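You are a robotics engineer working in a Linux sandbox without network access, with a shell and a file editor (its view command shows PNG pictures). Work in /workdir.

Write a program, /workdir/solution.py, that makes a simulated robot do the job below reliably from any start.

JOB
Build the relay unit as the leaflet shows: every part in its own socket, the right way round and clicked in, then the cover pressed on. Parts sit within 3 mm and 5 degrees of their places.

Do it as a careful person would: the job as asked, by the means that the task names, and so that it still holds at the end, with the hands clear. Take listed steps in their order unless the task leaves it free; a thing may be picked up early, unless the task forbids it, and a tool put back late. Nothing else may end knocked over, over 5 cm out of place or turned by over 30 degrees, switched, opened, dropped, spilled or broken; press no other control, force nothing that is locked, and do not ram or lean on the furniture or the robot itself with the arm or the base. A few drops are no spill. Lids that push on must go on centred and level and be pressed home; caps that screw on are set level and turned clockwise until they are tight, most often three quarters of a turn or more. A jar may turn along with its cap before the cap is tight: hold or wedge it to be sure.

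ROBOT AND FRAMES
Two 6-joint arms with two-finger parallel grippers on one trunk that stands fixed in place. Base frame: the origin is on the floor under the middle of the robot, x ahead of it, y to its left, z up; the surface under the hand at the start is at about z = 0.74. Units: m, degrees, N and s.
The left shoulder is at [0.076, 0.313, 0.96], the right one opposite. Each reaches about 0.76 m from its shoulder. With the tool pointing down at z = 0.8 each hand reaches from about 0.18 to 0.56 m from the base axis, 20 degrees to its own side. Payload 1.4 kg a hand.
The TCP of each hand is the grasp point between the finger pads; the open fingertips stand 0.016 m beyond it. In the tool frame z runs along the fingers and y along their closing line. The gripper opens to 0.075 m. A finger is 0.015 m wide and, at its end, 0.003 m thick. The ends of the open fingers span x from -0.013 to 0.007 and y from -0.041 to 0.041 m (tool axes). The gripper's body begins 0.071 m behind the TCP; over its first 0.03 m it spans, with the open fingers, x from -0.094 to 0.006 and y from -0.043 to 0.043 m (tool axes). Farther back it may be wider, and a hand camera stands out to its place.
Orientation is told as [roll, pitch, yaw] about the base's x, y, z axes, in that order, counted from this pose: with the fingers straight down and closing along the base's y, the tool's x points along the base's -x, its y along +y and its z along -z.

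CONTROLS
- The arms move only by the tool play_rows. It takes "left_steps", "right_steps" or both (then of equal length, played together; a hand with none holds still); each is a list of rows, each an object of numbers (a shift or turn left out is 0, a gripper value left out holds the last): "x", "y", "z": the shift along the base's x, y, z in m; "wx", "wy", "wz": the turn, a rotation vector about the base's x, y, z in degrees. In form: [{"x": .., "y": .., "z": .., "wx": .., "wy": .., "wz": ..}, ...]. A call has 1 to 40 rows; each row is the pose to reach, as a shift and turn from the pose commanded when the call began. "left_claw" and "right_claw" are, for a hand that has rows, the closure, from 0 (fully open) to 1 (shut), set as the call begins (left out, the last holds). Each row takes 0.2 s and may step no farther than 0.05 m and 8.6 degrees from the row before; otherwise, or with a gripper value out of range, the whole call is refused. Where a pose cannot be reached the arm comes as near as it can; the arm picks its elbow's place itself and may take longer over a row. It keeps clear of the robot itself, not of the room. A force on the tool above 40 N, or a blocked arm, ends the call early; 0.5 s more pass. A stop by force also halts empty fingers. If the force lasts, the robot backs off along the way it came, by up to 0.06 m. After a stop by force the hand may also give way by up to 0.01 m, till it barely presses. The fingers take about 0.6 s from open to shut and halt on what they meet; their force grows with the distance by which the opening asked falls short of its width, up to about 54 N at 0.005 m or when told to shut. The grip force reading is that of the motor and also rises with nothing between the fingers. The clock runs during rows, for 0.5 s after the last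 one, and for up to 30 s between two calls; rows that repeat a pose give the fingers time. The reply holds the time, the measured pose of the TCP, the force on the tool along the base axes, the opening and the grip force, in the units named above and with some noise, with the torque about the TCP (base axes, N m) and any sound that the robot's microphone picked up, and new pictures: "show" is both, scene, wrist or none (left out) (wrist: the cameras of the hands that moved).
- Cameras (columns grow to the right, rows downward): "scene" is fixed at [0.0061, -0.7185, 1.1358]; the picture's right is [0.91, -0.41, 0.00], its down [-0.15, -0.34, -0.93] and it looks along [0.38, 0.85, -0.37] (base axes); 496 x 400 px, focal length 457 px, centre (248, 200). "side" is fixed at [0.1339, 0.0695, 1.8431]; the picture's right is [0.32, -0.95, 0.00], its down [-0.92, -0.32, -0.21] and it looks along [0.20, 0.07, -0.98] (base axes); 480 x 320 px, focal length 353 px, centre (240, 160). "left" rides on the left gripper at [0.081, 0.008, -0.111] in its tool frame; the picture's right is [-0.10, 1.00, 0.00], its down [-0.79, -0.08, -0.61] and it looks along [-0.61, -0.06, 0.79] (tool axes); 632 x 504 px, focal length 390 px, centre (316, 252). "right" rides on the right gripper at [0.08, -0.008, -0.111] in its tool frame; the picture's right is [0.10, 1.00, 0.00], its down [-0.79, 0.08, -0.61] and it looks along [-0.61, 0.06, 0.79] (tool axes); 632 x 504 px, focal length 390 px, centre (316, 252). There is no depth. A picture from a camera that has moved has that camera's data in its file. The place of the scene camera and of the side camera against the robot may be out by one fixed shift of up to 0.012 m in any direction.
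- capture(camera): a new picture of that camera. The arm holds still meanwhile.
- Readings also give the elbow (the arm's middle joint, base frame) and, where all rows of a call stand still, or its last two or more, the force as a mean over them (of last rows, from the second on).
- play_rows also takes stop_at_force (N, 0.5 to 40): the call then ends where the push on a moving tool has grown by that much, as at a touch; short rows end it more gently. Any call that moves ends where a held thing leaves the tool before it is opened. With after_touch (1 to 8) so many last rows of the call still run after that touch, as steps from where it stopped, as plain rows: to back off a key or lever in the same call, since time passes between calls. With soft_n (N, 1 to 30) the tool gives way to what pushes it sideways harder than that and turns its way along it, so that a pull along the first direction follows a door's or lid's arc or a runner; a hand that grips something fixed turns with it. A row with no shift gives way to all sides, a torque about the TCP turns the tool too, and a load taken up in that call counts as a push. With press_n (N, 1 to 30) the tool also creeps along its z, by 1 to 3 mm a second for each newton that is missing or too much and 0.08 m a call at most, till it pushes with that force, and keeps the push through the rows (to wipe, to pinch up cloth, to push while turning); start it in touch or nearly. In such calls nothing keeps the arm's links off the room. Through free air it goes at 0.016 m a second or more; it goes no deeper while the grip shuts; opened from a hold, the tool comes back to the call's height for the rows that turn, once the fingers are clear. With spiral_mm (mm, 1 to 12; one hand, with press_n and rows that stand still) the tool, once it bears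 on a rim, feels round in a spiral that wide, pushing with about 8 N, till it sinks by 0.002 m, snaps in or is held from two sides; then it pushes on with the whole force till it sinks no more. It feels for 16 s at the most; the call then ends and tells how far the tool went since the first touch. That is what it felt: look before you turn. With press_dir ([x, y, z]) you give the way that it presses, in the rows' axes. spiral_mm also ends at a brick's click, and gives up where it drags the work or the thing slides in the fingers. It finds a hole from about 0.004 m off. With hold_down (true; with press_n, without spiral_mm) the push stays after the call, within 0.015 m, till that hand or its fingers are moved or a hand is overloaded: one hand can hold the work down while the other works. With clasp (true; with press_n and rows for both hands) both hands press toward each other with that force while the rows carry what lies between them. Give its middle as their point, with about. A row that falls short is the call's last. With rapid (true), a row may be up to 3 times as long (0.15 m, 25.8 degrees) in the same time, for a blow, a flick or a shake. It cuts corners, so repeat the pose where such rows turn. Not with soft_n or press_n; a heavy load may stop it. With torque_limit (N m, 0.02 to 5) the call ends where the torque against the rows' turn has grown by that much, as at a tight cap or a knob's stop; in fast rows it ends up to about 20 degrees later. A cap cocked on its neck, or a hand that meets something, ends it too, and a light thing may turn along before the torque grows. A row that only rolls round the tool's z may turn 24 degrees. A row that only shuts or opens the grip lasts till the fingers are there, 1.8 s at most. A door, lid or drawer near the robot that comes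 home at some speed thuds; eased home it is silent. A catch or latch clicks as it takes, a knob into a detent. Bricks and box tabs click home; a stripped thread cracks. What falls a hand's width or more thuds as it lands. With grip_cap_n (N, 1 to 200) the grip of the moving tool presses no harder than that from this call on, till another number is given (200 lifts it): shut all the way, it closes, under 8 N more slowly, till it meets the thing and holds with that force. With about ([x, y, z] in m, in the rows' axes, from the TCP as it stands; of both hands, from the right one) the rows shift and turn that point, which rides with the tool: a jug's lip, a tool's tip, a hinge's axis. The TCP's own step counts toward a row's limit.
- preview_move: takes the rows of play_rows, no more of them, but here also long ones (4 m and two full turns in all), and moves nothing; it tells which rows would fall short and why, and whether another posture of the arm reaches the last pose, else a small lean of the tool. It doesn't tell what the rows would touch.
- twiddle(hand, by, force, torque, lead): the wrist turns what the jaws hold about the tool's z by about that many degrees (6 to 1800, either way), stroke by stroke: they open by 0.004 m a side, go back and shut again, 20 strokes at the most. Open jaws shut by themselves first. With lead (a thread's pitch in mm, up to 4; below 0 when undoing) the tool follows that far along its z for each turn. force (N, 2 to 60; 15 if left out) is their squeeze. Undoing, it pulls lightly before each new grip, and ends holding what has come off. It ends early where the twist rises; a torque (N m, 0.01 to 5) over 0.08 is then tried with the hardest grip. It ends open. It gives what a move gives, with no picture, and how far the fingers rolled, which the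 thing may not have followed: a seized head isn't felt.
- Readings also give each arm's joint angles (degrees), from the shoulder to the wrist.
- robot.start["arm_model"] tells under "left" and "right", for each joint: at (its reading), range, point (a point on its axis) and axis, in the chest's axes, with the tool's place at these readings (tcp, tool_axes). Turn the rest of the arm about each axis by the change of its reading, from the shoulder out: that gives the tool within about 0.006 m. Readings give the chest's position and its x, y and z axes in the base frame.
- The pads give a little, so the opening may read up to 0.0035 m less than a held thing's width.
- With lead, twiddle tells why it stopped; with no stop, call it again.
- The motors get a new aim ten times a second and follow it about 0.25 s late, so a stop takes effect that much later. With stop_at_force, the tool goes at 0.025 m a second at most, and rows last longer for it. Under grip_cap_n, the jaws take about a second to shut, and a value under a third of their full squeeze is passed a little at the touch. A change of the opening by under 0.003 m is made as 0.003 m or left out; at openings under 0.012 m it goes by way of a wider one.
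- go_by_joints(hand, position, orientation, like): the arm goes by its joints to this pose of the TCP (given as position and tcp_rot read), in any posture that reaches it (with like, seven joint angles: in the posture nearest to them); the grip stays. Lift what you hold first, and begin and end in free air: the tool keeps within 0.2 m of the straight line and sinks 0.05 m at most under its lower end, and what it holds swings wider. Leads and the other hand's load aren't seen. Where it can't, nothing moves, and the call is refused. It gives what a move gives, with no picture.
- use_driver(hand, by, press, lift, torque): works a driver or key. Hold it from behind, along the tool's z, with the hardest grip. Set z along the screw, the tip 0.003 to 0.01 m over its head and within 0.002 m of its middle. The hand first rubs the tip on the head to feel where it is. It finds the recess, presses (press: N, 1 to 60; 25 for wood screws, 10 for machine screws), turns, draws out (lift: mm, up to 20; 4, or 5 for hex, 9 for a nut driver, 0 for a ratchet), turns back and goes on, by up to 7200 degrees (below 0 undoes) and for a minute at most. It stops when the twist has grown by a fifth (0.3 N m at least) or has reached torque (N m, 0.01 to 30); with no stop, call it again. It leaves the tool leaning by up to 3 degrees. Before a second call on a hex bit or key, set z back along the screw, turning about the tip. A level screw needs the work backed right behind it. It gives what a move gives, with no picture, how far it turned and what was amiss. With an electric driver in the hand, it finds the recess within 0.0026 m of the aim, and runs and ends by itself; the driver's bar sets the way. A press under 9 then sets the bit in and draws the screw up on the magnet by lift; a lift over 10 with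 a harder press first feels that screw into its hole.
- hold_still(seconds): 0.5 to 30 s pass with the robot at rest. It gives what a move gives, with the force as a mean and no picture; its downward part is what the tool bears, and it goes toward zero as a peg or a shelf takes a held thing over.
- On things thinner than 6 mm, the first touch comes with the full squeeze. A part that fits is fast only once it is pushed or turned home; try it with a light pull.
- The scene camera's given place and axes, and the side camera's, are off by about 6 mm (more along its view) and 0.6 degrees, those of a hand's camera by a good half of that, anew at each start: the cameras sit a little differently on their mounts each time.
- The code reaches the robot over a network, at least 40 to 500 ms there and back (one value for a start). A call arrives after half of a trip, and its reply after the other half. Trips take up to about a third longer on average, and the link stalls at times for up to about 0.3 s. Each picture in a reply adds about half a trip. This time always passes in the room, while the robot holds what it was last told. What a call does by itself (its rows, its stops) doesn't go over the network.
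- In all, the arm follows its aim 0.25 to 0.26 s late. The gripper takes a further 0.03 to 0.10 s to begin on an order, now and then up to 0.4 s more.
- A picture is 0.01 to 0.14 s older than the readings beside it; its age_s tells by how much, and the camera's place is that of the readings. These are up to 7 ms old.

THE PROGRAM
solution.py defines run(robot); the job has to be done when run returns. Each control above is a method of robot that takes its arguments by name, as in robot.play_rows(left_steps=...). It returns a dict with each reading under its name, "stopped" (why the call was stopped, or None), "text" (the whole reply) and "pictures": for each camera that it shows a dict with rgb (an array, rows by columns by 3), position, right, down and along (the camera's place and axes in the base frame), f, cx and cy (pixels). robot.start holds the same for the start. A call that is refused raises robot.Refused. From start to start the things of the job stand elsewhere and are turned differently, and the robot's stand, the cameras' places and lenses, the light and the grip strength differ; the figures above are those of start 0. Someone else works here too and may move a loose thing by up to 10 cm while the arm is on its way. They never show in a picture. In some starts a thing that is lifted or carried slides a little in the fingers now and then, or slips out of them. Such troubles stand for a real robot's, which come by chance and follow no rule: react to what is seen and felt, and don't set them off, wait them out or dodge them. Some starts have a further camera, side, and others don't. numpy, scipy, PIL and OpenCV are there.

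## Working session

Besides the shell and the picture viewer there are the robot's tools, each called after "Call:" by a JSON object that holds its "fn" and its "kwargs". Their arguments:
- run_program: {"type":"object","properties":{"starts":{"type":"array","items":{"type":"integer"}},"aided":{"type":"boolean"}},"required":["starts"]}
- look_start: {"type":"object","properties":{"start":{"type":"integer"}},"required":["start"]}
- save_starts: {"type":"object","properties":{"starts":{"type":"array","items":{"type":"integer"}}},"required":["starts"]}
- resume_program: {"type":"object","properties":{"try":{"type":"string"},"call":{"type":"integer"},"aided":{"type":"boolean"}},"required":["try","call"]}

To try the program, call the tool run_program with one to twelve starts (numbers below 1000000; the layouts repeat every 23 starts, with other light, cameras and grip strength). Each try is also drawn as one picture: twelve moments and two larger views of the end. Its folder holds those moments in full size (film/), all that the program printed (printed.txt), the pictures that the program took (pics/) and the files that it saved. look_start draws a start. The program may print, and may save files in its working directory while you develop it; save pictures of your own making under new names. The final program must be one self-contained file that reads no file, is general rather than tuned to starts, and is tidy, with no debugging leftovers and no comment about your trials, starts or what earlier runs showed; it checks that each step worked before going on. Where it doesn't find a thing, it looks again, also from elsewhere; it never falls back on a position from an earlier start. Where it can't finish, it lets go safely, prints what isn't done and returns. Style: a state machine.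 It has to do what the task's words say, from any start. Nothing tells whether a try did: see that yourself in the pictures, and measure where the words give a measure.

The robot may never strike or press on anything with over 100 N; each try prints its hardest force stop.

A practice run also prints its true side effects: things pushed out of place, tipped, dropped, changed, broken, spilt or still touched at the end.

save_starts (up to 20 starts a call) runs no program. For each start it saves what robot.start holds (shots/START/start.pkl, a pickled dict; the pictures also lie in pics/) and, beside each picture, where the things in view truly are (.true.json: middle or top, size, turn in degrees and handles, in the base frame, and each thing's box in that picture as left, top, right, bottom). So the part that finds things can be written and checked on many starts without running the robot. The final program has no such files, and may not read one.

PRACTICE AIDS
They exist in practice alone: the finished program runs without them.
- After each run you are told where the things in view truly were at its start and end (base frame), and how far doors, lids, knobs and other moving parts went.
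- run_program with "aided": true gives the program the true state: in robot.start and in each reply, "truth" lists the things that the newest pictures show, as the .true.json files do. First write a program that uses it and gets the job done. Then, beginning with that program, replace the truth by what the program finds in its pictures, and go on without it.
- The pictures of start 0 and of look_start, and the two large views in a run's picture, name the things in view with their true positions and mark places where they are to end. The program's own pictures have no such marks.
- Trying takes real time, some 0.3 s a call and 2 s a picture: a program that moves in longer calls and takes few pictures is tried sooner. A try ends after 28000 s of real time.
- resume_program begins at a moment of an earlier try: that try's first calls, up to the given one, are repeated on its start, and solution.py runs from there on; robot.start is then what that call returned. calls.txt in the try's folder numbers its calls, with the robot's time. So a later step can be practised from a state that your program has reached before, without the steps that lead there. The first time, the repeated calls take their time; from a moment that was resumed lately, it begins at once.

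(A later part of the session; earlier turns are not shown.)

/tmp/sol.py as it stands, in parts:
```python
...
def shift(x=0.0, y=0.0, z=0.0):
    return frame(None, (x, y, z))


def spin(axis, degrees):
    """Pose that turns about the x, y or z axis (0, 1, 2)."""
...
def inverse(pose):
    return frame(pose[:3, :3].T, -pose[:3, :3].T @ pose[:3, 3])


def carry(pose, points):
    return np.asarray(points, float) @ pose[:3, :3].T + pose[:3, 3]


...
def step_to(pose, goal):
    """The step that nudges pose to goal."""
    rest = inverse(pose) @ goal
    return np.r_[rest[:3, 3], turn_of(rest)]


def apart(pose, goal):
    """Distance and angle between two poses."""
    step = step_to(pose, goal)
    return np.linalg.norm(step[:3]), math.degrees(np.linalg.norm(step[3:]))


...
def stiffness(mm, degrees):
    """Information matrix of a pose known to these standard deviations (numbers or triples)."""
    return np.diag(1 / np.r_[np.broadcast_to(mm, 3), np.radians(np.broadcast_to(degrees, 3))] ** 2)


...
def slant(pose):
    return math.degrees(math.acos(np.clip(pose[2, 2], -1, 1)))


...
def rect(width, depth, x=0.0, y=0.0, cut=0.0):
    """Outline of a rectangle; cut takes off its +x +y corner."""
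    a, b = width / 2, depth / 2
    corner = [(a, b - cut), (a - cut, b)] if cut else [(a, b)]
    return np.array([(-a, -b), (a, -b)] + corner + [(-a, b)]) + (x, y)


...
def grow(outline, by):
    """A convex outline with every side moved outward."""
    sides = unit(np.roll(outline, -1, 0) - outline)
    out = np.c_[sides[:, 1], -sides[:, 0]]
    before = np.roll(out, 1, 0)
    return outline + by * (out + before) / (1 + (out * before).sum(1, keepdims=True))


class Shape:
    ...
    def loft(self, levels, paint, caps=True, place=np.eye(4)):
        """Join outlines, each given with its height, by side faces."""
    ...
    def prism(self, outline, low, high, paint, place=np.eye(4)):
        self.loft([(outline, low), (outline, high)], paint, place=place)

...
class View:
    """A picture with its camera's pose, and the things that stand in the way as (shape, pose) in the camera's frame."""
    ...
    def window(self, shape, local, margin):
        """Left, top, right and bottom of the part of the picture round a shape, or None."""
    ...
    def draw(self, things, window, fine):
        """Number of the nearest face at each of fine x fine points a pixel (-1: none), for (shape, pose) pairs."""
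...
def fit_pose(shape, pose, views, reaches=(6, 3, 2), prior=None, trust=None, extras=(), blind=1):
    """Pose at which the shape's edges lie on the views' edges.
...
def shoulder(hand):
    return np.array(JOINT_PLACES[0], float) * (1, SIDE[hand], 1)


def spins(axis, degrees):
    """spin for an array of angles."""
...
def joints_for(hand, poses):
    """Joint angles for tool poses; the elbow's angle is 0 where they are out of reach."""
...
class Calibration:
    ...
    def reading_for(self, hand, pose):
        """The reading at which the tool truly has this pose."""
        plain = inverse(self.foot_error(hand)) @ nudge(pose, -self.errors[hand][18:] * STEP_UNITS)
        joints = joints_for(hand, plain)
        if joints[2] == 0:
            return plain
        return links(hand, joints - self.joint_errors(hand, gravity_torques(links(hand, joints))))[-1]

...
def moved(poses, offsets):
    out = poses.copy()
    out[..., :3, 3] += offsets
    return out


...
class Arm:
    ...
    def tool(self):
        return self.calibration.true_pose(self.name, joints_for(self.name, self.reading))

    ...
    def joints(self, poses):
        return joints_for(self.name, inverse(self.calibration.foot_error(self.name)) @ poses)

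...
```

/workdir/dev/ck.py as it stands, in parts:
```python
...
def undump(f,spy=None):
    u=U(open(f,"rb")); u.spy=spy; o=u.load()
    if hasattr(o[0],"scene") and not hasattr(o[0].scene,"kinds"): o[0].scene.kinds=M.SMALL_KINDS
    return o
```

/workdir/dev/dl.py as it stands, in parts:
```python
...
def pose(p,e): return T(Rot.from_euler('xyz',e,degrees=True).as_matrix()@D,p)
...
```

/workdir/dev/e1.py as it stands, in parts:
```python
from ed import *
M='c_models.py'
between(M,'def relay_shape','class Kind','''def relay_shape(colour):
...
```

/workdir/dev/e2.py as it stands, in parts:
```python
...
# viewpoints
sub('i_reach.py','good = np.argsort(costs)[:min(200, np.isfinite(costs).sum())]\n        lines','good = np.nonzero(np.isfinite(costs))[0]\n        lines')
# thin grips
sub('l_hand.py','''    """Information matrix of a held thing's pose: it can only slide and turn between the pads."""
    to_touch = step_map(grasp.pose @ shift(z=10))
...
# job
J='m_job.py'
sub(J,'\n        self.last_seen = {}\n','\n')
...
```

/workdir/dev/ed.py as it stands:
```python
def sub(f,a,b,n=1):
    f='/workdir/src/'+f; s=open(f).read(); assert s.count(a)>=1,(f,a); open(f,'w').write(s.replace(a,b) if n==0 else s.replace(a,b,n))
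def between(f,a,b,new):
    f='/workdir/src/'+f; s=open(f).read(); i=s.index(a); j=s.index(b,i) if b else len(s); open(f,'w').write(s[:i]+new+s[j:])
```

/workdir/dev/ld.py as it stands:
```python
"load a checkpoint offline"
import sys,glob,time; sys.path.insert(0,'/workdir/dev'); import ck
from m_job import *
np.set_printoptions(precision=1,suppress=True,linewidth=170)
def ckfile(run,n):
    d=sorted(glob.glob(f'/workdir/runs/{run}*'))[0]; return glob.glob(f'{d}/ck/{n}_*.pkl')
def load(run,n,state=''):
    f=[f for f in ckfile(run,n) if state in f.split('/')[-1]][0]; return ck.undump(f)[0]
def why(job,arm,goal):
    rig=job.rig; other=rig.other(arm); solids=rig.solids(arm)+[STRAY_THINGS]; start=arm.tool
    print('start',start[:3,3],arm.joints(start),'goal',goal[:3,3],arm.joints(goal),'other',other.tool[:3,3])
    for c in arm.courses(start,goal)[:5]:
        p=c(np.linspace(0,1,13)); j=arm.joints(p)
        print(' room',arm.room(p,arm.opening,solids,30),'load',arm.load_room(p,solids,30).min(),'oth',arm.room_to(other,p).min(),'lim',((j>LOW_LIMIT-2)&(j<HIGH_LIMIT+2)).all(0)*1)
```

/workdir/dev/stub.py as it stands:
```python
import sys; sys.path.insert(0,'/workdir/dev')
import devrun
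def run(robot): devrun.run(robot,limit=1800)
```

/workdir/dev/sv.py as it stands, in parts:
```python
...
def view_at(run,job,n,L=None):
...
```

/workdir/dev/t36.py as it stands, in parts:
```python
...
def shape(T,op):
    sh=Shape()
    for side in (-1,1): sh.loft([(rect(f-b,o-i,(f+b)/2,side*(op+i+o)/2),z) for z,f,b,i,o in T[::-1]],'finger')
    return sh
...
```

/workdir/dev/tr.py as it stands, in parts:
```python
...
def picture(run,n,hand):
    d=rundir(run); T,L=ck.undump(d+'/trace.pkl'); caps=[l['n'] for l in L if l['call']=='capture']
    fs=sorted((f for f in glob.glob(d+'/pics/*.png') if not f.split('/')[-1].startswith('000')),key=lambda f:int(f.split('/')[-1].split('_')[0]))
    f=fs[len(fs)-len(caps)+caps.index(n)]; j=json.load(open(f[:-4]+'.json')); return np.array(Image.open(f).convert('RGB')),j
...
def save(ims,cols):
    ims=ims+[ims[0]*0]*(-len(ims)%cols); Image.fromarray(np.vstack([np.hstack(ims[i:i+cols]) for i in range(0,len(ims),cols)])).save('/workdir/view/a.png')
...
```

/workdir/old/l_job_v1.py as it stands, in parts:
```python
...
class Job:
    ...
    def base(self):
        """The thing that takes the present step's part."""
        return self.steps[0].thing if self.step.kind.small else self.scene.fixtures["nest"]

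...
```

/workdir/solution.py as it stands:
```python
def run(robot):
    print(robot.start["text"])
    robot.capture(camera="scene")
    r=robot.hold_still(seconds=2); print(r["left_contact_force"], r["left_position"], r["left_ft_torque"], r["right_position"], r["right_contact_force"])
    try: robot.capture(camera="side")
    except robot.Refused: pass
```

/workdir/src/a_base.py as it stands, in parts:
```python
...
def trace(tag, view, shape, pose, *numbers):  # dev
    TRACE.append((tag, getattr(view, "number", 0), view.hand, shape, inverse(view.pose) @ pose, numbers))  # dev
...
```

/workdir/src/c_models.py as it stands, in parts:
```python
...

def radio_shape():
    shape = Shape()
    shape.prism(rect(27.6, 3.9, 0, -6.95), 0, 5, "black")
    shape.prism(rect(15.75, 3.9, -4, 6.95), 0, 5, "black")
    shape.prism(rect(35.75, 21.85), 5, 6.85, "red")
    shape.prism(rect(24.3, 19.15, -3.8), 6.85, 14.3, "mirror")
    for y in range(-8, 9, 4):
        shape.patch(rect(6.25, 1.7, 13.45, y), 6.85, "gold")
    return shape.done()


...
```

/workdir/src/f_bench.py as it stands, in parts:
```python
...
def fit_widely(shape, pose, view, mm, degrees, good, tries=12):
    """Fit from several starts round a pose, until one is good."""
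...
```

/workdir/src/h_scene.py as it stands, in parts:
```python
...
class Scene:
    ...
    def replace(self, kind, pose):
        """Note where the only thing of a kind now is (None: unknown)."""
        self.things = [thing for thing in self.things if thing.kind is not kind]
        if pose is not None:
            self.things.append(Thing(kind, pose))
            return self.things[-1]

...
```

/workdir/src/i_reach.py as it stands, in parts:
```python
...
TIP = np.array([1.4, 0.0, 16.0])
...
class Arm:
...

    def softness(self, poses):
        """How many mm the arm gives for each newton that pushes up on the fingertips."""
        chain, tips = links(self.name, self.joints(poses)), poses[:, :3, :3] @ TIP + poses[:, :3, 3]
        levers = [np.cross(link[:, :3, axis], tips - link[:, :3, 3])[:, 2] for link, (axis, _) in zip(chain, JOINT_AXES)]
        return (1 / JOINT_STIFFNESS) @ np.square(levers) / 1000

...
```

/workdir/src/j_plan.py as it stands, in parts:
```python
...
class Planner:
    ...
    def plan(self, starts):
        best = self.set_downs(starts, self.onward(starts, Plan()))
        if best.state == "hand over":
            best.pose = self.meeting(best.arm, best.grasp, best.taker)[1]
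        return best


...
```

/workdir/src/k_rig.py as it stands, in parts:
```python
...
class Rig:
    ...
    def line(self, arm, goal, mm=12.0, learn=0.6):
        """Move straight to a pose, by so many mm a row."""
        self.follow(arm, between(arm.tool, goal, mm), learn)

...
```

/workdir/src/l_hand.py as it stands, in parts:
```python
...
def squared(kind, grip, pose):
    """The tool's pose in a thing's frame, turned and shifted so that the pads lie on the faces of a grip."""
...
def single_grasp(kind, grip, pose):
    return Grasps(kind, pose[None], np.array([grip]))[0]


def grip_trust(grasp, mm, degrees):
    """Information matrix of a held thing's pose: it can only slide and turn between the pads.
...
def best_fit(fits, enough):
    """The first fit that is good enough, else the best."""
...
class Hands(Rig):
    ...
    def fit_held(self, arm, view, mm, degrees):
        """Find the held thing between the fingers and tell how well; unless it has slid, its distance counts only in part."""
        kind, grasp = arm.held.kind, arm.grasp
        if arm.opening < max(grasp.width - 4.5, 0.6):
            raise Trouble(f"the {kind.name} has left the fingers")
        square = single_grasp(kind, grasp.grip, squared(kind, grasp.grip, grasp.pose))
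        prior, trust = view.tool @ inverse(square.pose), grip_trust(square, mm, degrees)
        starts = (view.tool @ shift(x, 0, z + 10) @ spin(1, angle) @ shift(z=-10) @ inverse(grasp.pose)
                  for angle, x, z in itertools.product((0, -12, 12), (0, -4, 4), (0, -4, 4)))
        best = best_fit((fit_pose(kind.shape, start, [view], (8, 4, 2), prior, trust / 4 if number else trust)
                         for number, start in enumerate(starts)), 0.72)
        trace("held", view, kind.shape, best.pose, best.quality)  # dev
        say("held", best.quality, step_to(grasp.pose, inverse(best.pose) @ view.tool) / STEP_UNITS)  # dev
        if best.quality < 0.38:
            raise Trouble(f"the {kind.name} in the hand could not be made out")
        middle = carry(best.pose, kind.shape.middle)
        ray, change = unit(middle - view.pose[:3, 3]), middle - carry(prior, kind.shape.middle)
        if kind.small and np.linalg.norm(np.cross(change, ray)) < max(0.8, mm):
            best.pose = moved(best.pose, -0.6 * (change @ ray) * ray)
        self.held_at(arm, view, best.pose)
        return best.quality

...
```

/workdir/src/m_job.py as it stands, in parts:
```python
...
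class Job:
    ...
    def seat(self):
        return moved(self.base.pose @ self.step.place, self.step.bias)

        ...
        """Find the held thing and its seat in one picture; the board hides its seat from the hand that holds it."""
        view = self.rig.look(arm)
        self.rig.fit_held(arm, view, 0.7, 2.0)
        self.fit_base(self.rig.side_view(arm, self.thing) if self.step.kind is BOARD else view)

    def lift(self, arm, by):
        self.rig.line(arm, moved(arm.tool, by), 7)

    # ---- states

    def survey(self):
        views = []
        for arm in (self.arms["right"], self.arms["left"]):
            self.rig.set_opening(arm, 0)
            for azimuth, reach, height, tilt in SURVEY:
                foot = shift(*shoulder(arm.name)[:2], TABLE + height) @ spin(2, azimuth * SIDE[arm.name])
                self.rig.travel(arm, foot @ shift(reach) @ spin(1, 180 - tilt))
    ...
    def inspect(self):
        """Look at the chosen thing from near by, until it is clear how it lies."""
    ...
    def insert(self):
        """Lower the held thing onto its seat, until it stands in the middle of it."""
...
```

View /workdir/view/a.png

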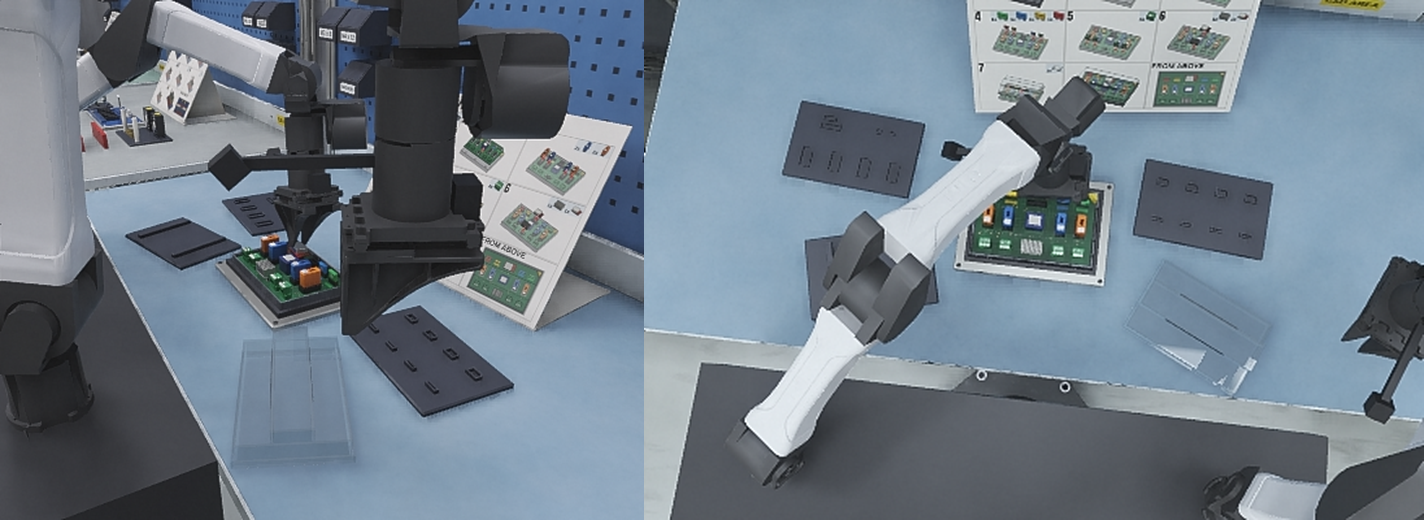

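```bash
cd /workdir; cp dev/stub.py solution.py; python - <<'EOF'
import sys; sys.path.insert(0,'/workdir/dev')
from sv import *
import ld
tr.rundir=lambda r:f'/workdir/runs/{r}'; ld.ckfile=lambda run,n:glob.glob(f'/workdir/runs/{run}/ck/{n}_*.pkl')
job=load('033_start1',788,'insert'); arm=job.plan.arm; goal=moved(job.seat@arm.grasp.pose,30*UP)
rd=job.scene.calibration.reading_for('left',goal); print('aim',rd[:3,3],joints_for('left',rd))
j2=load('033_start1',791,'recover'); a2=j2.arms['left']; print('read',a2.reading[:3,3],joints_for('left',a2.reading),'held',a2.held.middle,'seat',j2.seat[:3,3])
v=view_at('033_start1',j2,791); f=fit_widely(j2.base.kind.shape,j2.base.pose,v,12,3,0.75,12); print(f.quality, 'tool error',step_to(v.tool,j2.base.pose@inverse(f.pose)@v.tool)/STEP_UNITS)
true=j2.base.pose@inverse(f.pose)@v.tool; print('joints true-pred',a2.joints(true)-a2.joints(v.tool))
T,L=ck.undump('/workdir/runs/033_start1/trace.pkl')
for l in L:
    if 786<=l['n']<=799: print(l['n'],[(t['centre'],t['yaw'],t['tilt']) for t in l.get('truth') or [] if 'radio' in t['name']][:1],end='; ')
import collections
print(); 
for s in (1,4,6,8):
    T,L=ck.undump(f'/workdir/runs/033_start{s}/trace.pkl')
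    print(s,[(l['n'],l['tag'][:4],h[0],l[h+'_contact_force'],l[h+'_joint angles'][3]) for l in L if l['call']!='capture' for h in SIDE if np.linalg.norm(l[h+'_contact_force'])>8 and l['tag'] not in('push','release') ][:9])
EOF
```

```text
aim [474.7  10.  820.5] [-35.6  65.6  39.   70.9 -10.2  54. ]
read [477.8   8.7 829.7] [-35.5  64.6  38.7  71.  -10.1  53.9] held [478.1  -9.1 808.9] seat [474.8  -7.3 762.6]
0.3557429338540575 tool error [ 16.4 -12.2  17.6   5.6   2.7   2.1]
joints true-pred [ 0.4  4.4 -3.8  5.7 -1.   3.7]
786 [([0.569, 0.32, 0.756], 79.0, 0)]; 787 [([0.565, 0.32, 0.776], 79.0, 1)]; 788 [([0.565, 0.32, 0.776], 79.0, 1)]; 789 [([0.494, 0.062, 0.837], -58.0, 7)]; 790 [([0.457, 0.012, 0.789], -90.0, 6)]; 791 [([0.458, 0.012, 0.79], -90.0, 6)]; 792 [([0.473, -0.001, 0.803], -90.0, 2)]; 793 [([0.475, -0.003, 0.84], -90.0, 2)]; 794 [([0.473, -0.001, 0.837], -90.0, 3)]; 795 [([0.269, 0.019, 0.766], -59.0, 23)]; 796 [([0.271, 0.016, 0.767], -59.0, 22)]; 797 [([0.276, 0.011, 0.763], -59.0, 37)]; 798 [([0.274, 0.012, 0.754], -59.0, 38)]; 799 [([0.258, 0.021, 0.748], -55.0, 0)]; 
1 [(9, 'surv', 'r', [6.9, 4.6, 0.9], 65.5), (75, 'pick', 'l', [10.8, 1.4, -1.0], 57.7), (113, 'inse', 'l', [-6.9, 5.0, -0.2], 60.4), (148, 'pick', 'l', [-9.8, 1.4, -0.1], 70.5), (183, 'inse', 'r', [-7.3, -5.9, -0.2], 66.2), (188, 'inse', 'r', [-8.1, -5.9, 0.3], 63.4), (260, 'insp', 'r', [-9.3, -4.9, 0.0], 57.9), (263, 'insp', 'r', [9.6, 4.3, -1.2], 56.7), (267, 'pick', 'r', [-7.5, -3.7, 1.4], 67.8)]
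4 [(130, 'inse', 'l', [-8.4, 5.4, 0.7], 60.6), (155, 'pick', 'l', [-8.3, 1.5, 1.5], 71.4), (182, 'inse', 'r', [-9.4, -6.5, -0.8], 65.2), (202, 'pick', 'l', [10.2, 0.3, -0.2], 40.8), (232, 'inse', 'r', [7.9, 2.4, 0.1], 69.2), (265, 'insp', 'r', [8.2, 0.4, 0.0], 57.5), (268, 'pick', 'r', [-13.5, -1.3, 0.5], 42.6), (276, 'pick', 'r', [10.1, 1.0, -1.9], 43.0), (316, 'insp', 'l', [-7.6, 8.7, -2.4], 38.6)]
6 [(146, 'inse', 'r', [8.0, 7.2, -0.5], 51.8), (286, 'pick', 'l', [-11.9, 0.1, 1.6], 54.3), (320, 'inse', 'r', [-7.4, -4.7, -0.8], 68.4), (350, 'pick', 'r', [10.1, -1.6, -0.5], 57.0), (463, 'put_', 'r', [-5.1, -6.4, 0.2], 82.2), (476, 'pick', 'l', [-5.4, 5.8, 1.5], 81.8), (505, 'inse', 'r', [-9.1, -3.8, 1.0], 57.0), (785, 'inse', 'r', [-7.4, -5.7, 0.6], 67.9), (894, 'insp', 'r', [6.2, 7.3, 0.1], 62.2)]
8 [(8, 'surv', 'r', [-8.5, -3.9, -2.0], 66.7), (10, 'surv', 'r', [8.2, 0.8, 1.0], 65.6), (95, 'inse', 'r', [-5.5, -8.9, 0.0], 48.5), (183, 'pick', 'l', [-9.5, 2.5, 0.1], 74.8), (189, 'pick', 'l', [-8.3, 2.8, 1.4], 74.1), (195, 'hand', 'r', [-9.4, -1.4, -1.3], 70.8), (273, 'pick', 'r', [1.8, 2.9, 8.8], 116.1), (302, 'inse', 'l', [5.2, -6.3, -0.2], 67.5), (337, 'pick', 'r', [-4.5, -10.6, 1.9], 57.0)]
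```

```bash
cd /workdir; cat > dev/t60.py <<'EOF'
import sys; sys.path.insert(0,'/workdir/dev')
from sv import *
import ld,os
tr.rundir=lambda r:f'/workdir/runs/{r}'; ld.ckfile=lambda run,n:glob.glob(f'/workdir/runs/{run}/ck/{n}_*.pkl')
for run in sys.argv[1:]:
  T,L=ck.undump(f'/workdir/runs/{run}/trace.pkl'); del T
  for n in sorted(int(os.path.basename(f).split('_')[0]) for f in glob.glob(f'/workdir/runs/{run}/ck/*_hold.pkl')):
    job=load(run,n,'hold'); arm=job.holder; v=view_at(run,job,n+1,L); kind,grasp=arm.held.kind,arm.grasp
    if not kind.small: continue
    square=single_grasp(kind,grasp.grip,squared(kind,grasp.grip,grasp.pose)); prior=v.tool@inverse(square.pose)
    o=[]
    for deg in (6,.3):
        f=fit_pose(kind.shape,prior,[v],(8,4,2),prior,grip_trust(square,2,deg)); o.append((f.quality,apart(prior,f.pose)[1],slant(f.pose)))
    tt=[t for t in L[n]['truth'] if kind.name in t['name']]; tt=min(tt,key=lambda t:np.linalg.norm(np.array(t['centre'])*1e3-arm.held.middle),default={})
    if o[0][1]>3: print(run,n,kind.name,'free q%.2f d%.1f tilt %.0f'%o[0],'| stiff q%.2f d%.1f tilt %.0f'%o[1],'| true',tt.get('tilt'))
EOF
python dev/t60.py 033_start1 033_start4 033_start6 033_start8
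```

```text
033_start1 392 blue fuse free q0.62 d4.7 tilt 92 | stiff q0.60 d0.2 tilt 92 | true 78
033_start1 463 green fuse free q0.77 d3.9 tilt 86 | stiff q0.73 d0.5 tilt 90 | true 90
033_start1 793 radio module free q0.62 d3.9 tilt 3 | stiff q0.67 d0.3 tilt 1 | true 3
033_start6 540 green fuse free q0.68 d11.2 tilt 90 | stiff q0.56 d0.2 tilt 90 | true 89
033_start6 817 terminal block free q0.79 d3.6 tilt 94 | stiff q0.76 d0.6 tilt 91 | true 91
033_start8 126 blue relay free q0.75 d4.2 tilt 87 | stiff q0.75 d0.6 tilt 91 | true 91
```

```bash
cd /workdir; cat > /tmp/t.py <<'EOF'
import sys; sys.path.insert(0,'/workdir/dev')
from sv import *
import ld,os
tr.rundir=lambda r:f'/workdir/runs/{r}'; ld.ckfile=lambda run,n:glob.glob(f'/workdir/runs/{run}/ck/{n}_*.pkl')
run='033_start1'; job=load(run,793,'hold'); arm=job.holder; v=view_at(run,job,794); kind,grasp=arm.held.kind,arm.grasp
prior=v.tool@inverse(grasp.pose); J=dict(f=v.focal,cx=v.centre[0]+.5,cy=v.centre[1]+.5)
f=fit_pose(kind.shape,prior,[v],(8,4,2),prior,grip_trust(grasp,2,.3)); job.rig.fit_held(arm,v,2.,6.); print(f.count,f.quality)
w=v.window(kind.shape,inverse(v.pose)@f.pose,20); raw=v.rgb[w[1]:w[3],w[0]:w[2]]
ims=[tr.draw(v.rgb,J,[(kind.shape,inverse(v.pose)@p)],420,20) for p in(f.pose,arm.held.pose)]
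s=420/max(raw.shape[:2]); r=np.zeros((420,420,3),np.uint8); q=cv2.resize(raw,None,fx=s,fy=s,interpolation=cv2.INTER_CUBIC)[:420,:420]; r[:q.shape[0],:q.shape[1]]=q
tr.save([r]+ims,3); print(grasp.pose)
EOF
cd /tmp; python /tmp/t.py
```

```text
179 0.6718580512085237
[[-1.  -0.   0.2 -5.4]
 [-0.   1.  -0.  -0. ]
 [-0.2 -0.  -1.  26.2]
 [ 0.   0.   0.   1. ]]
```

View /workdir/view/a.png

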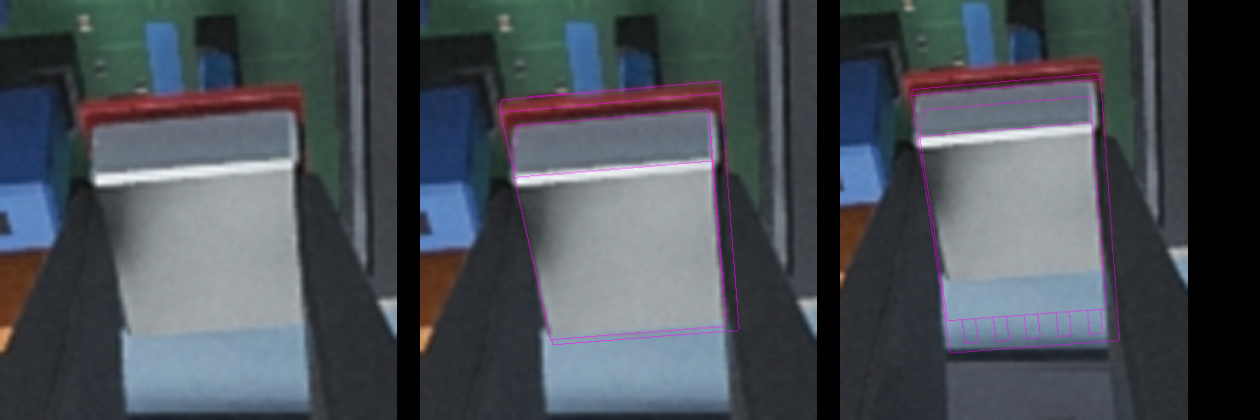

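```bash
cd /workdir/dev; cat > /tmp/e.py <<'EOF'
from ed import *
between('l_hand.py','''        starts = (view.tool @ shift(x, 0, z + 10)''','''        trace("held"''','''        starts = [view.tool @ shift(x, 0, z + 10) @ spin(1, angle) @ shift(z=-10) @ inverse(grasp.pose)
                  for angle, x, z in itertools.product((0, -12, 12), (0, -4, 4), (0, -4, 4))]

        def attempt(start, weight):
            fit = fit_pose(kind.shape, start, [view], (8, 4, 2), prior, weight * trust)
            step = step_to(prior, fit.pose)
            fit.quality -= np.clip(0.05 * (math.sqrt(step @ trust @ step) - 1), 0, 0.13)
            return fit

        best = best_fit(map(attempt, starts[:1] + starts, [1, 30] + [0.25] * len(starts)), 0.72)
''')
sub('l_hand.py','if best.quality < 0.38:','if best.quality < 0.35:')
EOF
PYTHONPATH=. python /tmp/e.py; cd /tmp; cat > /tmp/t.py <<'EOF'
import sys; sys.path.insert(0,'/workdir/dev')
from sv import *
import ld,os,inspect,c_models
tr.rundir=lambda r:f'/workdir/runs/{r}'; ld.ckfile=lambda run,n:glob.glob(f'/workdir/runs/{run}/ck/{n}_*.pkl')
def variant(w,d,h,b):
    src=inspect.getsource(radio_shape).replace('shape.prism(rect(24.3, 19.15, -3.8), 6.85, 14.3, "mirror")',f'can=rect({w},{d},-3.8); shape.loft([(can,6.85),(can,{h}-{b}),(grow(can,-{b}),{h})],"mirror")'); g=dict(vars(c_models)); exec(src,g); return g['radio_shape']()
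run='033_start1'; T,L=ck.undump(f'/workdir/runs/{run}/trace.pkl'); items=[t for t in T if t[3] is RADIO.shape and t[1] not in (794,796)]; print([t[1] for t in items])
V=[]
for t in items[:26]:
    rgb,j=tr.picture(run,t[1],None); v=View(dict(rgb=rgb,f=j['f'],cx=j['cx'],cy=j['cy']),np.eye(4)); job=load(run,770,'choose') if not V else job
    w=view_at(run,job,t[1],L); V.append((w,w.pose@t[4]))
for a in [None,(24.3,19.15,14.3,.6),(24.5,19.4,14.45,.7),(24.5,19.4,14.45,1.0),(24.7,19.6,14.5,1.0)]:
    sh=variant(*a) if a else RADIO.shape; F=[fit_pose(sh,p,[v],(4,2),p,stiffness(2,4)) for v,p in V]; print(a,'%.3f'%np.mean([f.quality for f in F]),np.round([f.quality*100 for f in F]).astype(int))
job=load(run,793,'hold'); arm=job.holder; v=view_at(run,job,794); p=arm.held.pose; print(job.rig.fit_held(arm,v,2.,6.),apart(p,arm.held.pose))
EOF
python /tmp/t.py
```

```text
[772, 774, 778, 780, 782, 784, 788, 791, 819, 822, 824, 826, 830, 832, 834, 836, 838, 840, 842, 844]
None 0.799 [79 86 86 86 85 85 79 78 83 82 78 81 81 77 81 80 78 78 68 66]
(24.3, 19.15, 14.3, 0.6) 0.815 [81 87 87 87 86 86 82 78 85 83 80 83 82 78 84 81 80 79 72 71]
(24.5, 19.4, 14.45, 0.7) 0.817 [81 87 87 88 87 86 84 81 85 83 80 82 82 79 84 80 79 78 72 70]
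(24.5, 19.4, 14.45, 1.0) 0.806 [80 86 84 86 85 84 84 84 83 82 76 79 81 77 84 79 78 78 73 70]
(24.7, 19.6, 14.5, 1.0) 0.806 [80 87 85 86 85 85 84 84 83 81 77 79 81 77 83 79 77 77 73 70]
0.641636461783565 (np.float64(8.124782854769794), 19.20971349260367)
```

```bash
cd /workdir/dev; cat > /tmp/e.py <<'EOF'
from ed import *
sub('l_hand.py','def attempt(start, weight):','def attempt(start, hold):')
sub('l_hand.py','prior, weight * trust)','prior, hold)')
sub('l_hand.py','[1, 30] + [0.25] * len(starts))','[trust, grip_trust(square, mm, 0.3)] + [trust / 4] * len(starts))')
sub('c_models.py','''    shape.prism(rect(24.3, 19.15, -3.8), 6.85, 14.3, "mirror")
''','''    can = rect(24.45, 19.35, -3.8)
    shape.loft([(can, 6.85), (can, 13.7), (grow(can, -0.7), 14.4)], "mirror")
''')
between('m_job.py','    def lift(self','    # ---- states','''    def lift(self, arm, by):
        """Move clear of the work; where the wrist can't bend so far, the hand tips."""
        joints = arm.joints(moved(arm.tool, by))
        joints -= np.clip(joints - np.clip(arm.angles(moved(arm.tool, by)), LOW_LIMIT + 3, HIGH_LIMIT - 3), -99, 99) * 0
        self.rig.line(arm, moved(arm.tool, by), 7)

''')
between('m_job.py','    def lift(self','    # ---- states','''    def lift(self, arm, by):
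        self.rig.line(arm, arm.within_reach(moved(arm.tool, by)), 7)

''')
sub('i_reach.py','''    def softness(self''','''    def within_reach(self, pose):
        """The pose, tipped about the fingertips as little as it takes to keep the joints off their ends."""
        x, y, _ = pose[:3, 3] - shoulder(self.name)
        foot = shift(*carry(pose, TIP)) @ spin(2, math.degrees(math.atan2(y, x)))
        poses = foot @ spins(1, np.array(sorted(range(-24, 25, 2), key=abs))) @ inverse(foot) @ pose
        angles = self.angles(poses)
        margins = np.minimum(angles - LOW_LIMIT, HIGH_LIMIT - angles)[:, 2:4] - (14, 3)
        return poses[np.minimum(margins.min(1), 0).argmax()]

    def softness(self''')
EOF
PYTHONPATH=. python /tmp/e.py; cd /tmp; cat > /tmp/t.py <<'EOF'
import sys; sys.path.insert(0,'/workdir/dev')
from sv import *
import ld
tr.rundir=lambda r:f'/workdir/runs/{r}'; ld.ckfile=lambda run,n:glob.glob(f'/workdir/runs/{run}/ck/{n}_*.pkl')
run='033_start1'
job=load(run,793,'hold'); arm=job.holder; v=view_at(run,job,794); p=arm.held.pose; print(job.rig.fit_held(arm,v,2.,6.),apart(p,arm.held.pose))
job=load(run,802,'recover'); arm=job.arms['left']; g=moved(arm.tool,35*UP); print(arm.angles(g),arm.angles(arm.within_reach(g)))
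EOF
python /tmp/t.py; cd /workdir; grep -n "def find_rest" -B3 -A5 src/h_scene.py | head -5
```

```text
0.7469595850411104 (np.float64(0.7603377060578814), 0.3167535687679177)
[-53.6  63.8  49.3  93.3   1.    5.3] [-53.6  55.5  62.1  82.8   1.1   5.2]
171-        matte = (np.hypot(u / grey - a / level, v / grey - b / level) < 0.07) & (grey > 0.7 * level) & plan.covered
172-        self.mat = cv2.convexHull(plan.ground(largest_patch(matte, 5), TABLE)[:, :2].astype(np.float32))
173-
174:    def find_rest(self, views):
175-        near = carry(shift(*self.fixtures["nest"].pose[:2, 3]), (-129, 277, TABLE))
```

Call:
{"fn": "run_program", "kwargs": {"starts": [4,5,6,8,9,10,11,7], "aided": true}}

```text
start 4: the program ran to its end; ended at 2170 s after 1064 calls; force stops 1, the hardest at 40 N; side effects: none; picture: runs/035_start4/film.png
truly, at the start (base frame, m): relay board middle [0.362, 0.248, 0.767], turned 170.0 degrees; orange relay middle [0.541, 0.41, 0.746], turned 64.0 degrees; red fuse middle [0.529, -0.237, 0.75], turned 171.0 degrees; terminal block middle [0.605, 0.134, 0.747], turned 2.0 degrees; blue relay middle [0.53, 0.217, 0.754], turned -45.0 degrees; yellow fuse middle [0.385, -0.126, 0.742], turned 104.0 degrees; terminal block middle [0.545, -0.307, 0.755], turned -78.0 degrees; blue relay middle [0.49, 0.2, 0.763], turned -92.0 degrees; blue fuse middle [0.597, -0.165, 0.75], turned -116.0 degrees; terminal block middle [0.721, -0.311, 0.747], turned -144.0 degrees; orange relay middle [0.661, 0.353, 0.746], turned -144.0 degrees; green fuse middle [0.766, -0.232, 0.742], turned -88.0 degrees; terminal block middle [0.446, -0.27, 0.747], turned -106.0 degrees; radio module middle [0.602, 0.216, 0.751], turned -69.0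 degrees; heat sink middle [0.451, 0.139, 0.75], turned 175.0 degrees; clear cover middle [0.339, -0.297, 0.763], turned -86.0 degrees
truly, at the end (base frame, m): relay board middle [0.484, 0.0, 0.775], turned -90.0 degrees; orange relay middle [0.484, 0.072, 0.78], turned -91.0 degrees; red fuse middle [0.523, 0.072, 0.775], turned 90.0 degrees; terminal block middle [0.442, -0.041, 0.775], turned -90.0 degrees; blue relay middle [0.484, -0.041, 0.78], turned -90.0 degrees; yellow fuse middle [0.523, 0.041, 0.775], turned 89.0 degrees; terminal block middle [0.442, 0.041, 0.775], turned -90.0 degrees; blue relay middle [0.484, 0.041, 0.78], turned -90.0 degrees; blue fuse middle [0.523, -0.041, 0.775], turned 91.0 degrees; terminal block middle [0.442, -0.072, 0.775], turned -90.0 degrees; orange relay middle [0.484, -0.072, 0.78], turned -89.0 degrees; green fuse middle [0.523, -0.072, 0.775], turned 90.0 degrees; terminal block middle [0.442, 0.072, 0.775], turned -90.0 degrees; radio module middle [0.523, 0.0, 0.773], turned -90.0 degrees; heat sink middle [0.443, 0.0, 0.775], turned 90.0 degrees; clear cover middle [0.483, 0.0, 0.787], turned 90.0 degrees
calls 1064 troubles 4 left 0 1399s

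start 5: the program ran to its end; ended at 1920 s after 876 calls; force stops 0; side effects: none; picture: runs/035_start5/film.png
truly, at the start (base frame, m): relay board middle [0.335, 0.208, 0.769], turned -74.0 degrees; orange relay middle [0.484, 0.343, 0.752], turned 85.0 degrees; red fuse middle [0.351, -0.159, 0.742], turned 127.0 degrees; terminal block middle [0.601, -0.092, 0.747], turned -107.0 degrees; blue relay middle [0.461, 0.207, 0.752], turned 175.0 degrees; yellow fuse middle [0.306, -0.144, 0.742], turned -47.0 degrees; terminal block middle [0.638, -0.063, 0.747], turned -30.0 degrees; blue relay middle [0.538, 0.109, 0.751], turned -88.0 degrees; blue fuse middle [0.538, -0.348, 0.75], turned 85.0 degrees; terminal block middle [0.713, -0.294, 0.747], turned 102.0 degrees; orange relay middle [0.51, 0.252, 0.763], turned -94.0 degrees; green fuse middle [0.611, -0.488, 0.742], turned -154.0 degrees; terminal block middle [0.426, -0.194, 0.747], turned -21.0 degrees; radio module middle [0.581, 0.135, 0.756], turned -100.0 degrees; heat sink middle [0.664, 0.252, 0.75], turned -99.0 degrees; clear cover middle [0.359, -0.432, 0.763], turned 0.0 degrees
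truly, at the end (base frame, m): relay board middle [0.483, -0.05, 0.775], turned -90.0 degrees; orange relay middle [0.482, -0.122, 0.78], turned -90.0 degrees; red fuse middle [0.522, 0.022, 0.775], turned 89.0 degrees; terminal block middle [0.601, -0.092, 0.747], turned -107.0 degrees; blue relay middle [0.483, -0.009, 0.78], turned -90.0 degrees; yellow fuse middle [0.522, -0.009, 0.775], turned 90.0 degrees; terminal block middle [0.638, -0.063, 0.747], turned -30.0 degrees; blue relay middle [0.483, -0.091, 0.78], turned -89.0 degrees; terminal block middle [0.713, -0.294, 0.747], turned 102.0 degrees; orange relay middle [0.483, 0.022, 0.781], turned -90.0 degrees; green fuse middle [0.314, 0.005, 0.742], turned -50.0 degrees; terminal block middle [0.426, -0.194, 0.747], turned -21.0 degrees; radio module middle [0.581, 0.135, 0.756], turned -100.0 degrees; heat sink middle [0.664, 0.252, 0.75], turned -99.0 degrees; clear cover middle [0.359, -0.432, 0.763], turned 0.0 degrees; board rest middle [0.352, 0.247, 0.748], turned -85.0 degrees
calls 876 troubles 4 left 8 1282s

start 6: the program ran to its end; ended at 1724 s after 902 calls; force stops 5, the hardest at 45 N; side effects: ru fuse2 on the floor; picture: runs/035_start6/film.png
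truly, at the start (base frame, m): relay board middle [0.333, 0.174, 0.769], turned 113.0 degrees; orange relay middle [0.478, 0.283, 0.753], turned -180.0 degrees; red fuse middle [0.561, -0.26, 0.75], turned -166.0 degrees; terminal block middle [0.422, -0.229, 0.747], turned -91.0 degrees; blue relay middle [0.479, 0.187, 0.753], turned -180.0 degrees; yellow fuse middle [0.464, -0.408, 0.742], turned -122.0 degrees; terminal block middle [0.565, -0.483, 0.747], turned 79.0 degrees; blue relay middle [0.563, 0.146, 0.754], turned -93.0 degrees; blue fuse middle [0.572, -0.363, 0.75], turned 77.0 degrees; terminal block middle [0.33, -0.181, 0.747], turned 64.0 degrees; orange relay middle [0.64, 0.223, 0.746], turned 65.0 degrees; green fuse middle [0.623, -0.433, 0.742], turned 159.0 degrees; terminal block middle [0.545, -0.409, 0.755], turned -134.0 degrees; radio module middle [0.628, 0.261, 0.749], turned -180.0 degrees; heat sink middle [0.588, 0.082, 0.75], turned -48.0 degrees; clear cover middle [0.363, -0.363, 0.763], turned -94.0 degrees
truly, at the end (base frame, m): relay board middle [0.483, -0.051, 0.775], turned -90.0 degrees; orange relay middle [0.483, 0.021, 0.78], turned -90.0 degrees; red fuse middle [0.522, 0.021, 0.775], turned 90.0 degrees; terminal block middle [0.422, -0.229, 0.747], turned -91.0 degrees; blue relay middle [0.483, -0.01, 0.78], turned -90.0 degrees; yellow fuse middle [0.522, -0.01, 0.775], turned -89.0 degrees; terminal block middle [0.565, -0.483, 0.747], turned 79.0 degrees; blue relay middle [0.483, -0.092, 0.78], turned -90.0 degrees; blue fuse middle [0.352, 0.099, 0.002], turned 49.0 degrees; terminal block middle [0.33, -0.181, 0.747], turned 64.0 degrees; orange relay middle [0.483, -0.123, 0.78], turned -90.0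 degrees; green fuse middle [0.623, -0.433, 0.742], turned 159.0 degrees; terminal block middle [0.545, -0.409, 0.755], turned -134.0 degrees; radio module middle [0.628, 0.261, 0.749], turned -180.0 degrees; heat sink middle [0.588, 0.082, 0.75], turned -48.0 degrees; clear cover middle [0.363, -0.363, 0.763], turned -94.0 degrees
calls 902 troubles 10 left 9 1314s

start 8: the program ran to its end; ended at 2656 s after 1205 calls; force stops 0; side effects: none; picture: runs/035_start8/film.png
truly, at the start (base frame, m): relay board middle [0.313, 0.434, 0.768], turned 101.0 degrees; orange relay middle [0.439, 0.442, 0.746], turned -68.0 degrees; red fuse middle [0.304, 0.107, 0.742], turned 26.0 degrees; terminal block middle [0.44, -0.188, 0.755], turned -16.0 degrees; blue relay middle [0.497, 0.321, 0.754], turned 149.0 degrees; yellow fuse middle [0.583, -0.016, 0.742], turned -148.0 degrees; terminal block middle [0.307, -0.07, 0.747], turned 139.0 degrees; blue relay middle [0.587, 0.116, 0.746], turned -113.0 degrees; blue fuse middle [0.349, -0.078, 0.749], turned 142.0 degrees; terminal block middle [0.333, 0.013, 0.747], turned -147.0 degrees; orange relay middle [0.714, 0.319, 0.746], turned -8.0 degrees; green fuse middle [0.519, -0.371, 0.742], turned 85.0 degrees; terminal block middle [0.617, -0.261, 0.747], turned 44.0 degrees; radio module middle [0.598, 0.312, 0.748], turned 117.0 degrees; heat sink middle [0.472, 0.179, 0.755], turned 81.0 degrees; clear cover middle [0.311, -0.272, 0.763], turned -112.0 degrees
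truly, at the end (base frame, m): relay board middle [0.432, 0.05, 0.775], turned -90.0 degrees; orange relay middle [0.432, -0.022, 0.78], turned -90.0 degrees; red fuse middle [0.471, 0.122, 0.775], turned -90.0 degrees; terminal block middle [0.39, 0.122, 0.775], turned -90.0 degrees; blue relay middle [0.432, 0.091, 0.78], turned -90.0 degrees; yellow fuse middle [0.471, 0.091, 0.775], turned 91.0 degrees; terminal block middle [0.39, -0.022, 0.775], turned -90.0 degrees; blue relay middle [0.432, 0.009, 0.78], turned -90.0 degrees; terminal block middle [0.39, 0.091, 0.775], turned -89.0 degrees; orange relay middle [0.432, 0.122, 0.781], turned -90.0 degrees; terminal block middle [0.39, 0.009, 0.775], turned -90.0 degrees; radio module middle [0.471, 0.05, 0.773], turned -90.0 degrees; heat sink middle [0.391, 0.05, 0.775], turned -90.0 degrees; clear cover middle [0.433, 0.05, 0.787], turned -90.0 degrees; board rest middle [0.297, 0.36, 0.748], turned -90.0 degrees; relay holder middle [0.498, 0.315, 0.746], turned -90.0 degrees
calls 1205 troubles 9 left 0 1758s

start 9: the program ran to its end; ended at 1177 s after 576 calls; force stops 0; side effects: none; picture: runs/035_start9/film.png
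truly, at the start (base frame, m): relay board middle [0.36, 0.32, 0.766], turned 175.0 degrees; orange relay middle [0.756, 0.422, 0.746], turned 103.0 degrees; red fuse middle [0.747, -0.31, 0.742], turned 60.0 degrees; terminal block middle [0.357, -0.067, 0.747], turned 33.0 degrees; blue relay middle [0.612, 0.296, 0.754], turned 166.0 degrees; yellow fuse middle [0.396, -0.13, 0.742], turned 127.0 degrees; terminal block middle [0.545, -0.253, 0.755], turned 90.0 degrees; blue relay middle [0.639, 0.219, 0.754], turned -158.0 degrees; blue fuse middle [0.702, -0.244, 0.742], turned 72.0 degrees; terminal block middle [0.673, -0.348, 0.747], turned 169.0 degrees; orange relay middle [0.516, 0.323, 0.751], turned 161.0 degrees; green fuse middle [0.534, -0.173, 0.75], turned -134.0 degrees; terminal block middle [0.521, -0.095, 0.748], turned 170.0 degrees; radio module middle [0.687, 0.337, 0.748], turned -170.0 degrees; heat sink middle [0.362, 0.15, 0.75], turned 163.0 degrees; clear cover middle [0.383, -0.301, 0.763], turned -79.0 degrees
truly, at the end (base frame, m): relay board middle [0.533, 0.05, 0.775], turned -90.0 degrees; orange relay middle [0.533, 0.122, 0.78], turned -90.0 degrees; red fuse middle [0.747, -0.31, 0.742], turned 60.0 degrees; terminal block middle [0.357, -0.067, 0.747], turned 33.0 degrees; blue relay middle [0.533, 0.091, 0.78], turned -90.0 degrees; yellow fuse middle [0.396, -0.13, 0.742], turned 127.0 degrees; terminal block middle [0.545, -0.253, 0.755], turned 90.0 degrees; blue relay middle [0.533, 0.009, 0.78], turned -90.0 degrees; blue fuse middle [0.702, -0.244, 0.742], turned 72.0 degrees; terminal block middle [0.665, -0.406, 0.747], turned 168.0 degrees; orange relay middle [0.533, -0.022, 0.78], turned -90.0 degrees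; green fuse middle [0.534, -0.173, 0.75], turned -134.0 degrees; terminal block middle [0.521, -0.095, 0.748], turned 170.0 degrees; radio module middle [0.687, 0.337, 0.748], turned -170.0 degrees; heat sink middle [0.362, 0.15, 0.75], turned 163.0 degrees; clear cover middle [0.383, -0.301, 0.763], turned -79.0 degrees
calls 576 troubles 12 left 11 920s

start 10: the program ran to its end; ended at 2205 s after 1299 calls; force stops 0; side effects: none; picture: runs/035_start10/film.png
truly, at the start (base frame, m): relay board middle [0.401, 0.278, 0.766], turned -13.0 degrees; orange relay middle [0.64, 0.474, 0.746], turned 176.0 degrees; red fuse middle [0.399, 0.026, 0.742], turned -114.0 degrees; terminal block middle [0.335, 0.094, 0.747], turned 11.0 degrees; blue relay middle [0.57, 0.291, 0.763], turned -90.0 degrees; yellow fuse middle [0.357, -0.014, 0.742], turned -83.0 degrees; terminal block middle [0.624, -0.104, 0.755], turned 61.0 degrees; blue relay middle [0.671, 0.165, 0.746], turned -28.0 degrees; blue fuse middle [0.516, -0.214, 0.742], turned 168.0 degrees; terminal block middle [0.438, -0.002, 0.748], turned 104.0 degrees; orange relay middle [0.623, 0.326, 0.754], turned -89.0 degrees; green fuse middle [0.563, -0.218, 0.746], turned -122.0 degrees; terminal block middle [0.772, -0.342, 0.747], turned -22.0 degrees; radio module middle [0.669, 0.059, 0.748], turned 172.0 degrees; heat sink middle [0.761, 0.358, 0.75], turned 145.0 degrees; clear cover middle [0.429, -0.345, 0.763], turned -91.0 degrees
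truly, at the end (base frame, m): relay board middle [0.534, 0.05, 0.775], turned -90.0 degrees; orange relay middle [0.533, -0.022, 0.781], turned -90.0 degrees; red fuse middle [0.573, 0.122, 0.775], turned -90.0 degrees; terminal block middle [0.492, 0.091, 0.775], turned -90.0 degrees; blue relay middle [0.534, 0.091, 0.78], turned -90.0 degrees; yellow fuse middle [0.573, 0.091, 0.775], turned 90.0 degrees; terminal block middle [0.492, 0.009, 0.775], turned -90.0 degrees; blue relay middle [0.534, 0.009, 0.78], turned -90.0 degrees; blue fuse middle [0.573, 0.009, 0.775], turned -90.0 degrees; terminal block middle [0.492, 0.122, 0.775], turned -91.0 degrees; orange relay middle [0.534, 0.122, 0.78], turned -90.0 degrees; terminal block middle [0.492, -0.022, 0.775], turned -90.0 degrees; radio module middle [0.573, 0.05, 0.773], turned -90.0 degrees; heat sink middle [0.493, 0.05, 0.775], turned -89.0 degrees; clear cover middle [0.533, 0.05, 0.787], turned 90.0 degrees; board rest middle [0.43, 0.357, 0.748], turned -90.0 degrees
calls 1299 troubles 3 left 0 1617s

start 11: the program ran to its end; ended at 2452 s after 1220 calls; force stops 0; side effects: none; picture: runs/035_start11/film.png
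truly, at the start (base frame, m): relay board middle [0.326, 0.154, 0.765], turned 91.0 degrees; orange relay middle [0.742, 0.327, 0.746], turned -168.0 degrees; red fuse middle [0.59, -0.182, 0.742], turned -21.0 degrees; terminal block middle [0.361, -0.083, 0.747], turned 61.0 degrees; blue relay middle [0.645, 0.139, 0.746], turned -169.0 degrees; yellow fuse middle [0.619, -0.259, 0.75], turned 59.0 degrees; terminal block middle [0.714, -0.292, 0.747], turned 28.0 degrees; blue relay middle [0.588, 0.098, 0.751], turned -90.0 degrees; blue fuse middle [0.478, -0.361, 0.742], turned -149.0 degrees; terminal block middle [0.557, -0.276, 0.755], turned 33.0 degrees; orange relay middle [0.688, 0.235, 0.746], turned 133.0 degrees; green fuse middle [0.586, -0.126, 0.742], turned -61.0 degrees; terminal block middle [0.394, -0.434, 0.747], turned 159.0 degrees; radio module middle [0.506, 0.332, 0.751], turned 48.0 degrees; heat sink middle [0.298, -0.068, 0.75], turned 30.0 degrees; clear cover middle [0.36, -0.288, 0.763], turned 82.0 degrees
truly, at the end (base frame, m): relay board middle [0.483, -0.05, 0.775], turned -90.0 degrees; orange relay middle [0.483, 0.022, 0.78], turned -90.0 degrees; red fuse middle [0.522, 0.022, 0.775], turned 90.0 degrees; terminal block middle [0.441, -0.009, 0.775], turned -89.0 degrees; blue relay middle [0.482, -0.091, 0.78], turned -90.0 degrees; yellow fuse middle [0.522, -0.009, 0.775], turned 90.0 degrees; terminal block middle [0.44, -0.122, 0.775], turned -90.0 degrees; blue relay middle [0.483, -0.009, 0.78], turned -90.0 degrees; terminal block middle [0.44, -0.091, 0.775], turned -90.0 degrees; orange relay middle [0.482, -0.122, 0.78], turned -90.0 degrees; terminal block middle [0.441, 0.022, 0.775], turned -90.0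 degrees; radio module middle [0.522, -0.05, 0.773], turned -90.0 degrees; heat sink middle [0.442, -0.05, 0.775], turned 91.0 degrees; clear cover middle [0.483, -0.05, 0.787], turned 90.0 degrees; board rest middle [0.382, 0.254, 0.748], turned -88.0 degrees; fuse holder middle [0.556, -0.335, 0.747], turned -92.0 degrees
calls 1220 troubles 5 left 0 1546s

start 7: the program ran to its end; ended at 2769 s after 1458 calls; force stops 0; side effects: none; picture: runs/035_start7/film.png
truly, at the start (base frame, m): relay board middle [0.418, 0.469, 0.766], turned -81.0 degrees; orange relay middle [0.637, 0.463, 0.754], turned 126.0 degrees; red fuse middle [0.429, 0.104, 0.742], turned -70.0 degrees; terminal block middle [0.394, -0.061, 0.747], turned -88.0 degrees; blue relay middle [0.57, 0.341, 0.763], turned -90.0 degrees; yellow fuse middle [0.632, 0.041, 0.742], turned 111.0 degrees; terminal block middle [0.342, -0.081, 0.747], turned 46.0 degrees; blue relay middle [0.559, 0.256, 0.754], turned -90.0 degrees; blue fuse middle [0.795, -0.233, 0.742], turned -108.0 degrees; terminal block middle [0.408, -0.008, 0.747], turned 115.0 degrees; orange relay middle [0.753, 0.395, 0.746], turned 65.0 degrees; green fuse middle [0.704, -0.09, 0.742], turned -140.0 degrees; terminal block middle [0.701, 0.083, 0.747], turned 60.0 degrees; radio module middle [0.662, 0.527, 0.748], turned 53.0 degrees; heat sink middle [0.347, 0.139, 0.75], turned -84.0 degrees; clear cover middle [0.414, -0.262, 0.763], turned 81.0 degrees
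truly, at the end (base frame, m): relay board middle [0.533, 0.1, 0.775], turned -90.0 degrees; orange relay middle [0.532, 0.172, 0.78], turned -90.0 degrees; red fuse middle [0.571, 0.172, 0.775], turned -90.0 degrees; terminal block middle [0.49, 0.172, 0.775], turned -90.0 degrees; blue relay middle [0.532, 0.141, 0.78], turned -90.0 degrees; yellow fuse middle [0.571, 0.141, 0.775], turned -90.0 degrees; terminal block middle [0.49, 0.141, 0.775], turned -90.0 degrees; blue relay middle [0.533, 0.059, 0.78], turned -90.0 degrees; blue fuse middle [0.572, 0.059, 0.775], turned 90.0 degrees; terminal block middle [0.491, 0.059, 0.775], turned -90.0 degrees; orange relay middle [0.533, 0.028, 0.78], turned -89.0 degrees; terminal block middle [0.491, 0.028, 0.775], turned -90.0 degrees; radio module middle [0.572, 0.1, 0.773], turned -90.0 degrees; heat sink middle [0.492, 0.1, 0.775], turned -90.0 degrees; clear cover middle [0.533, 0.1, 0.787], turned 90.0 degrees; board rest middle [0.427, 0.383, 0.748], turned -99.0 degrees
calls 1458 troubles 2 left 0 1720s
```

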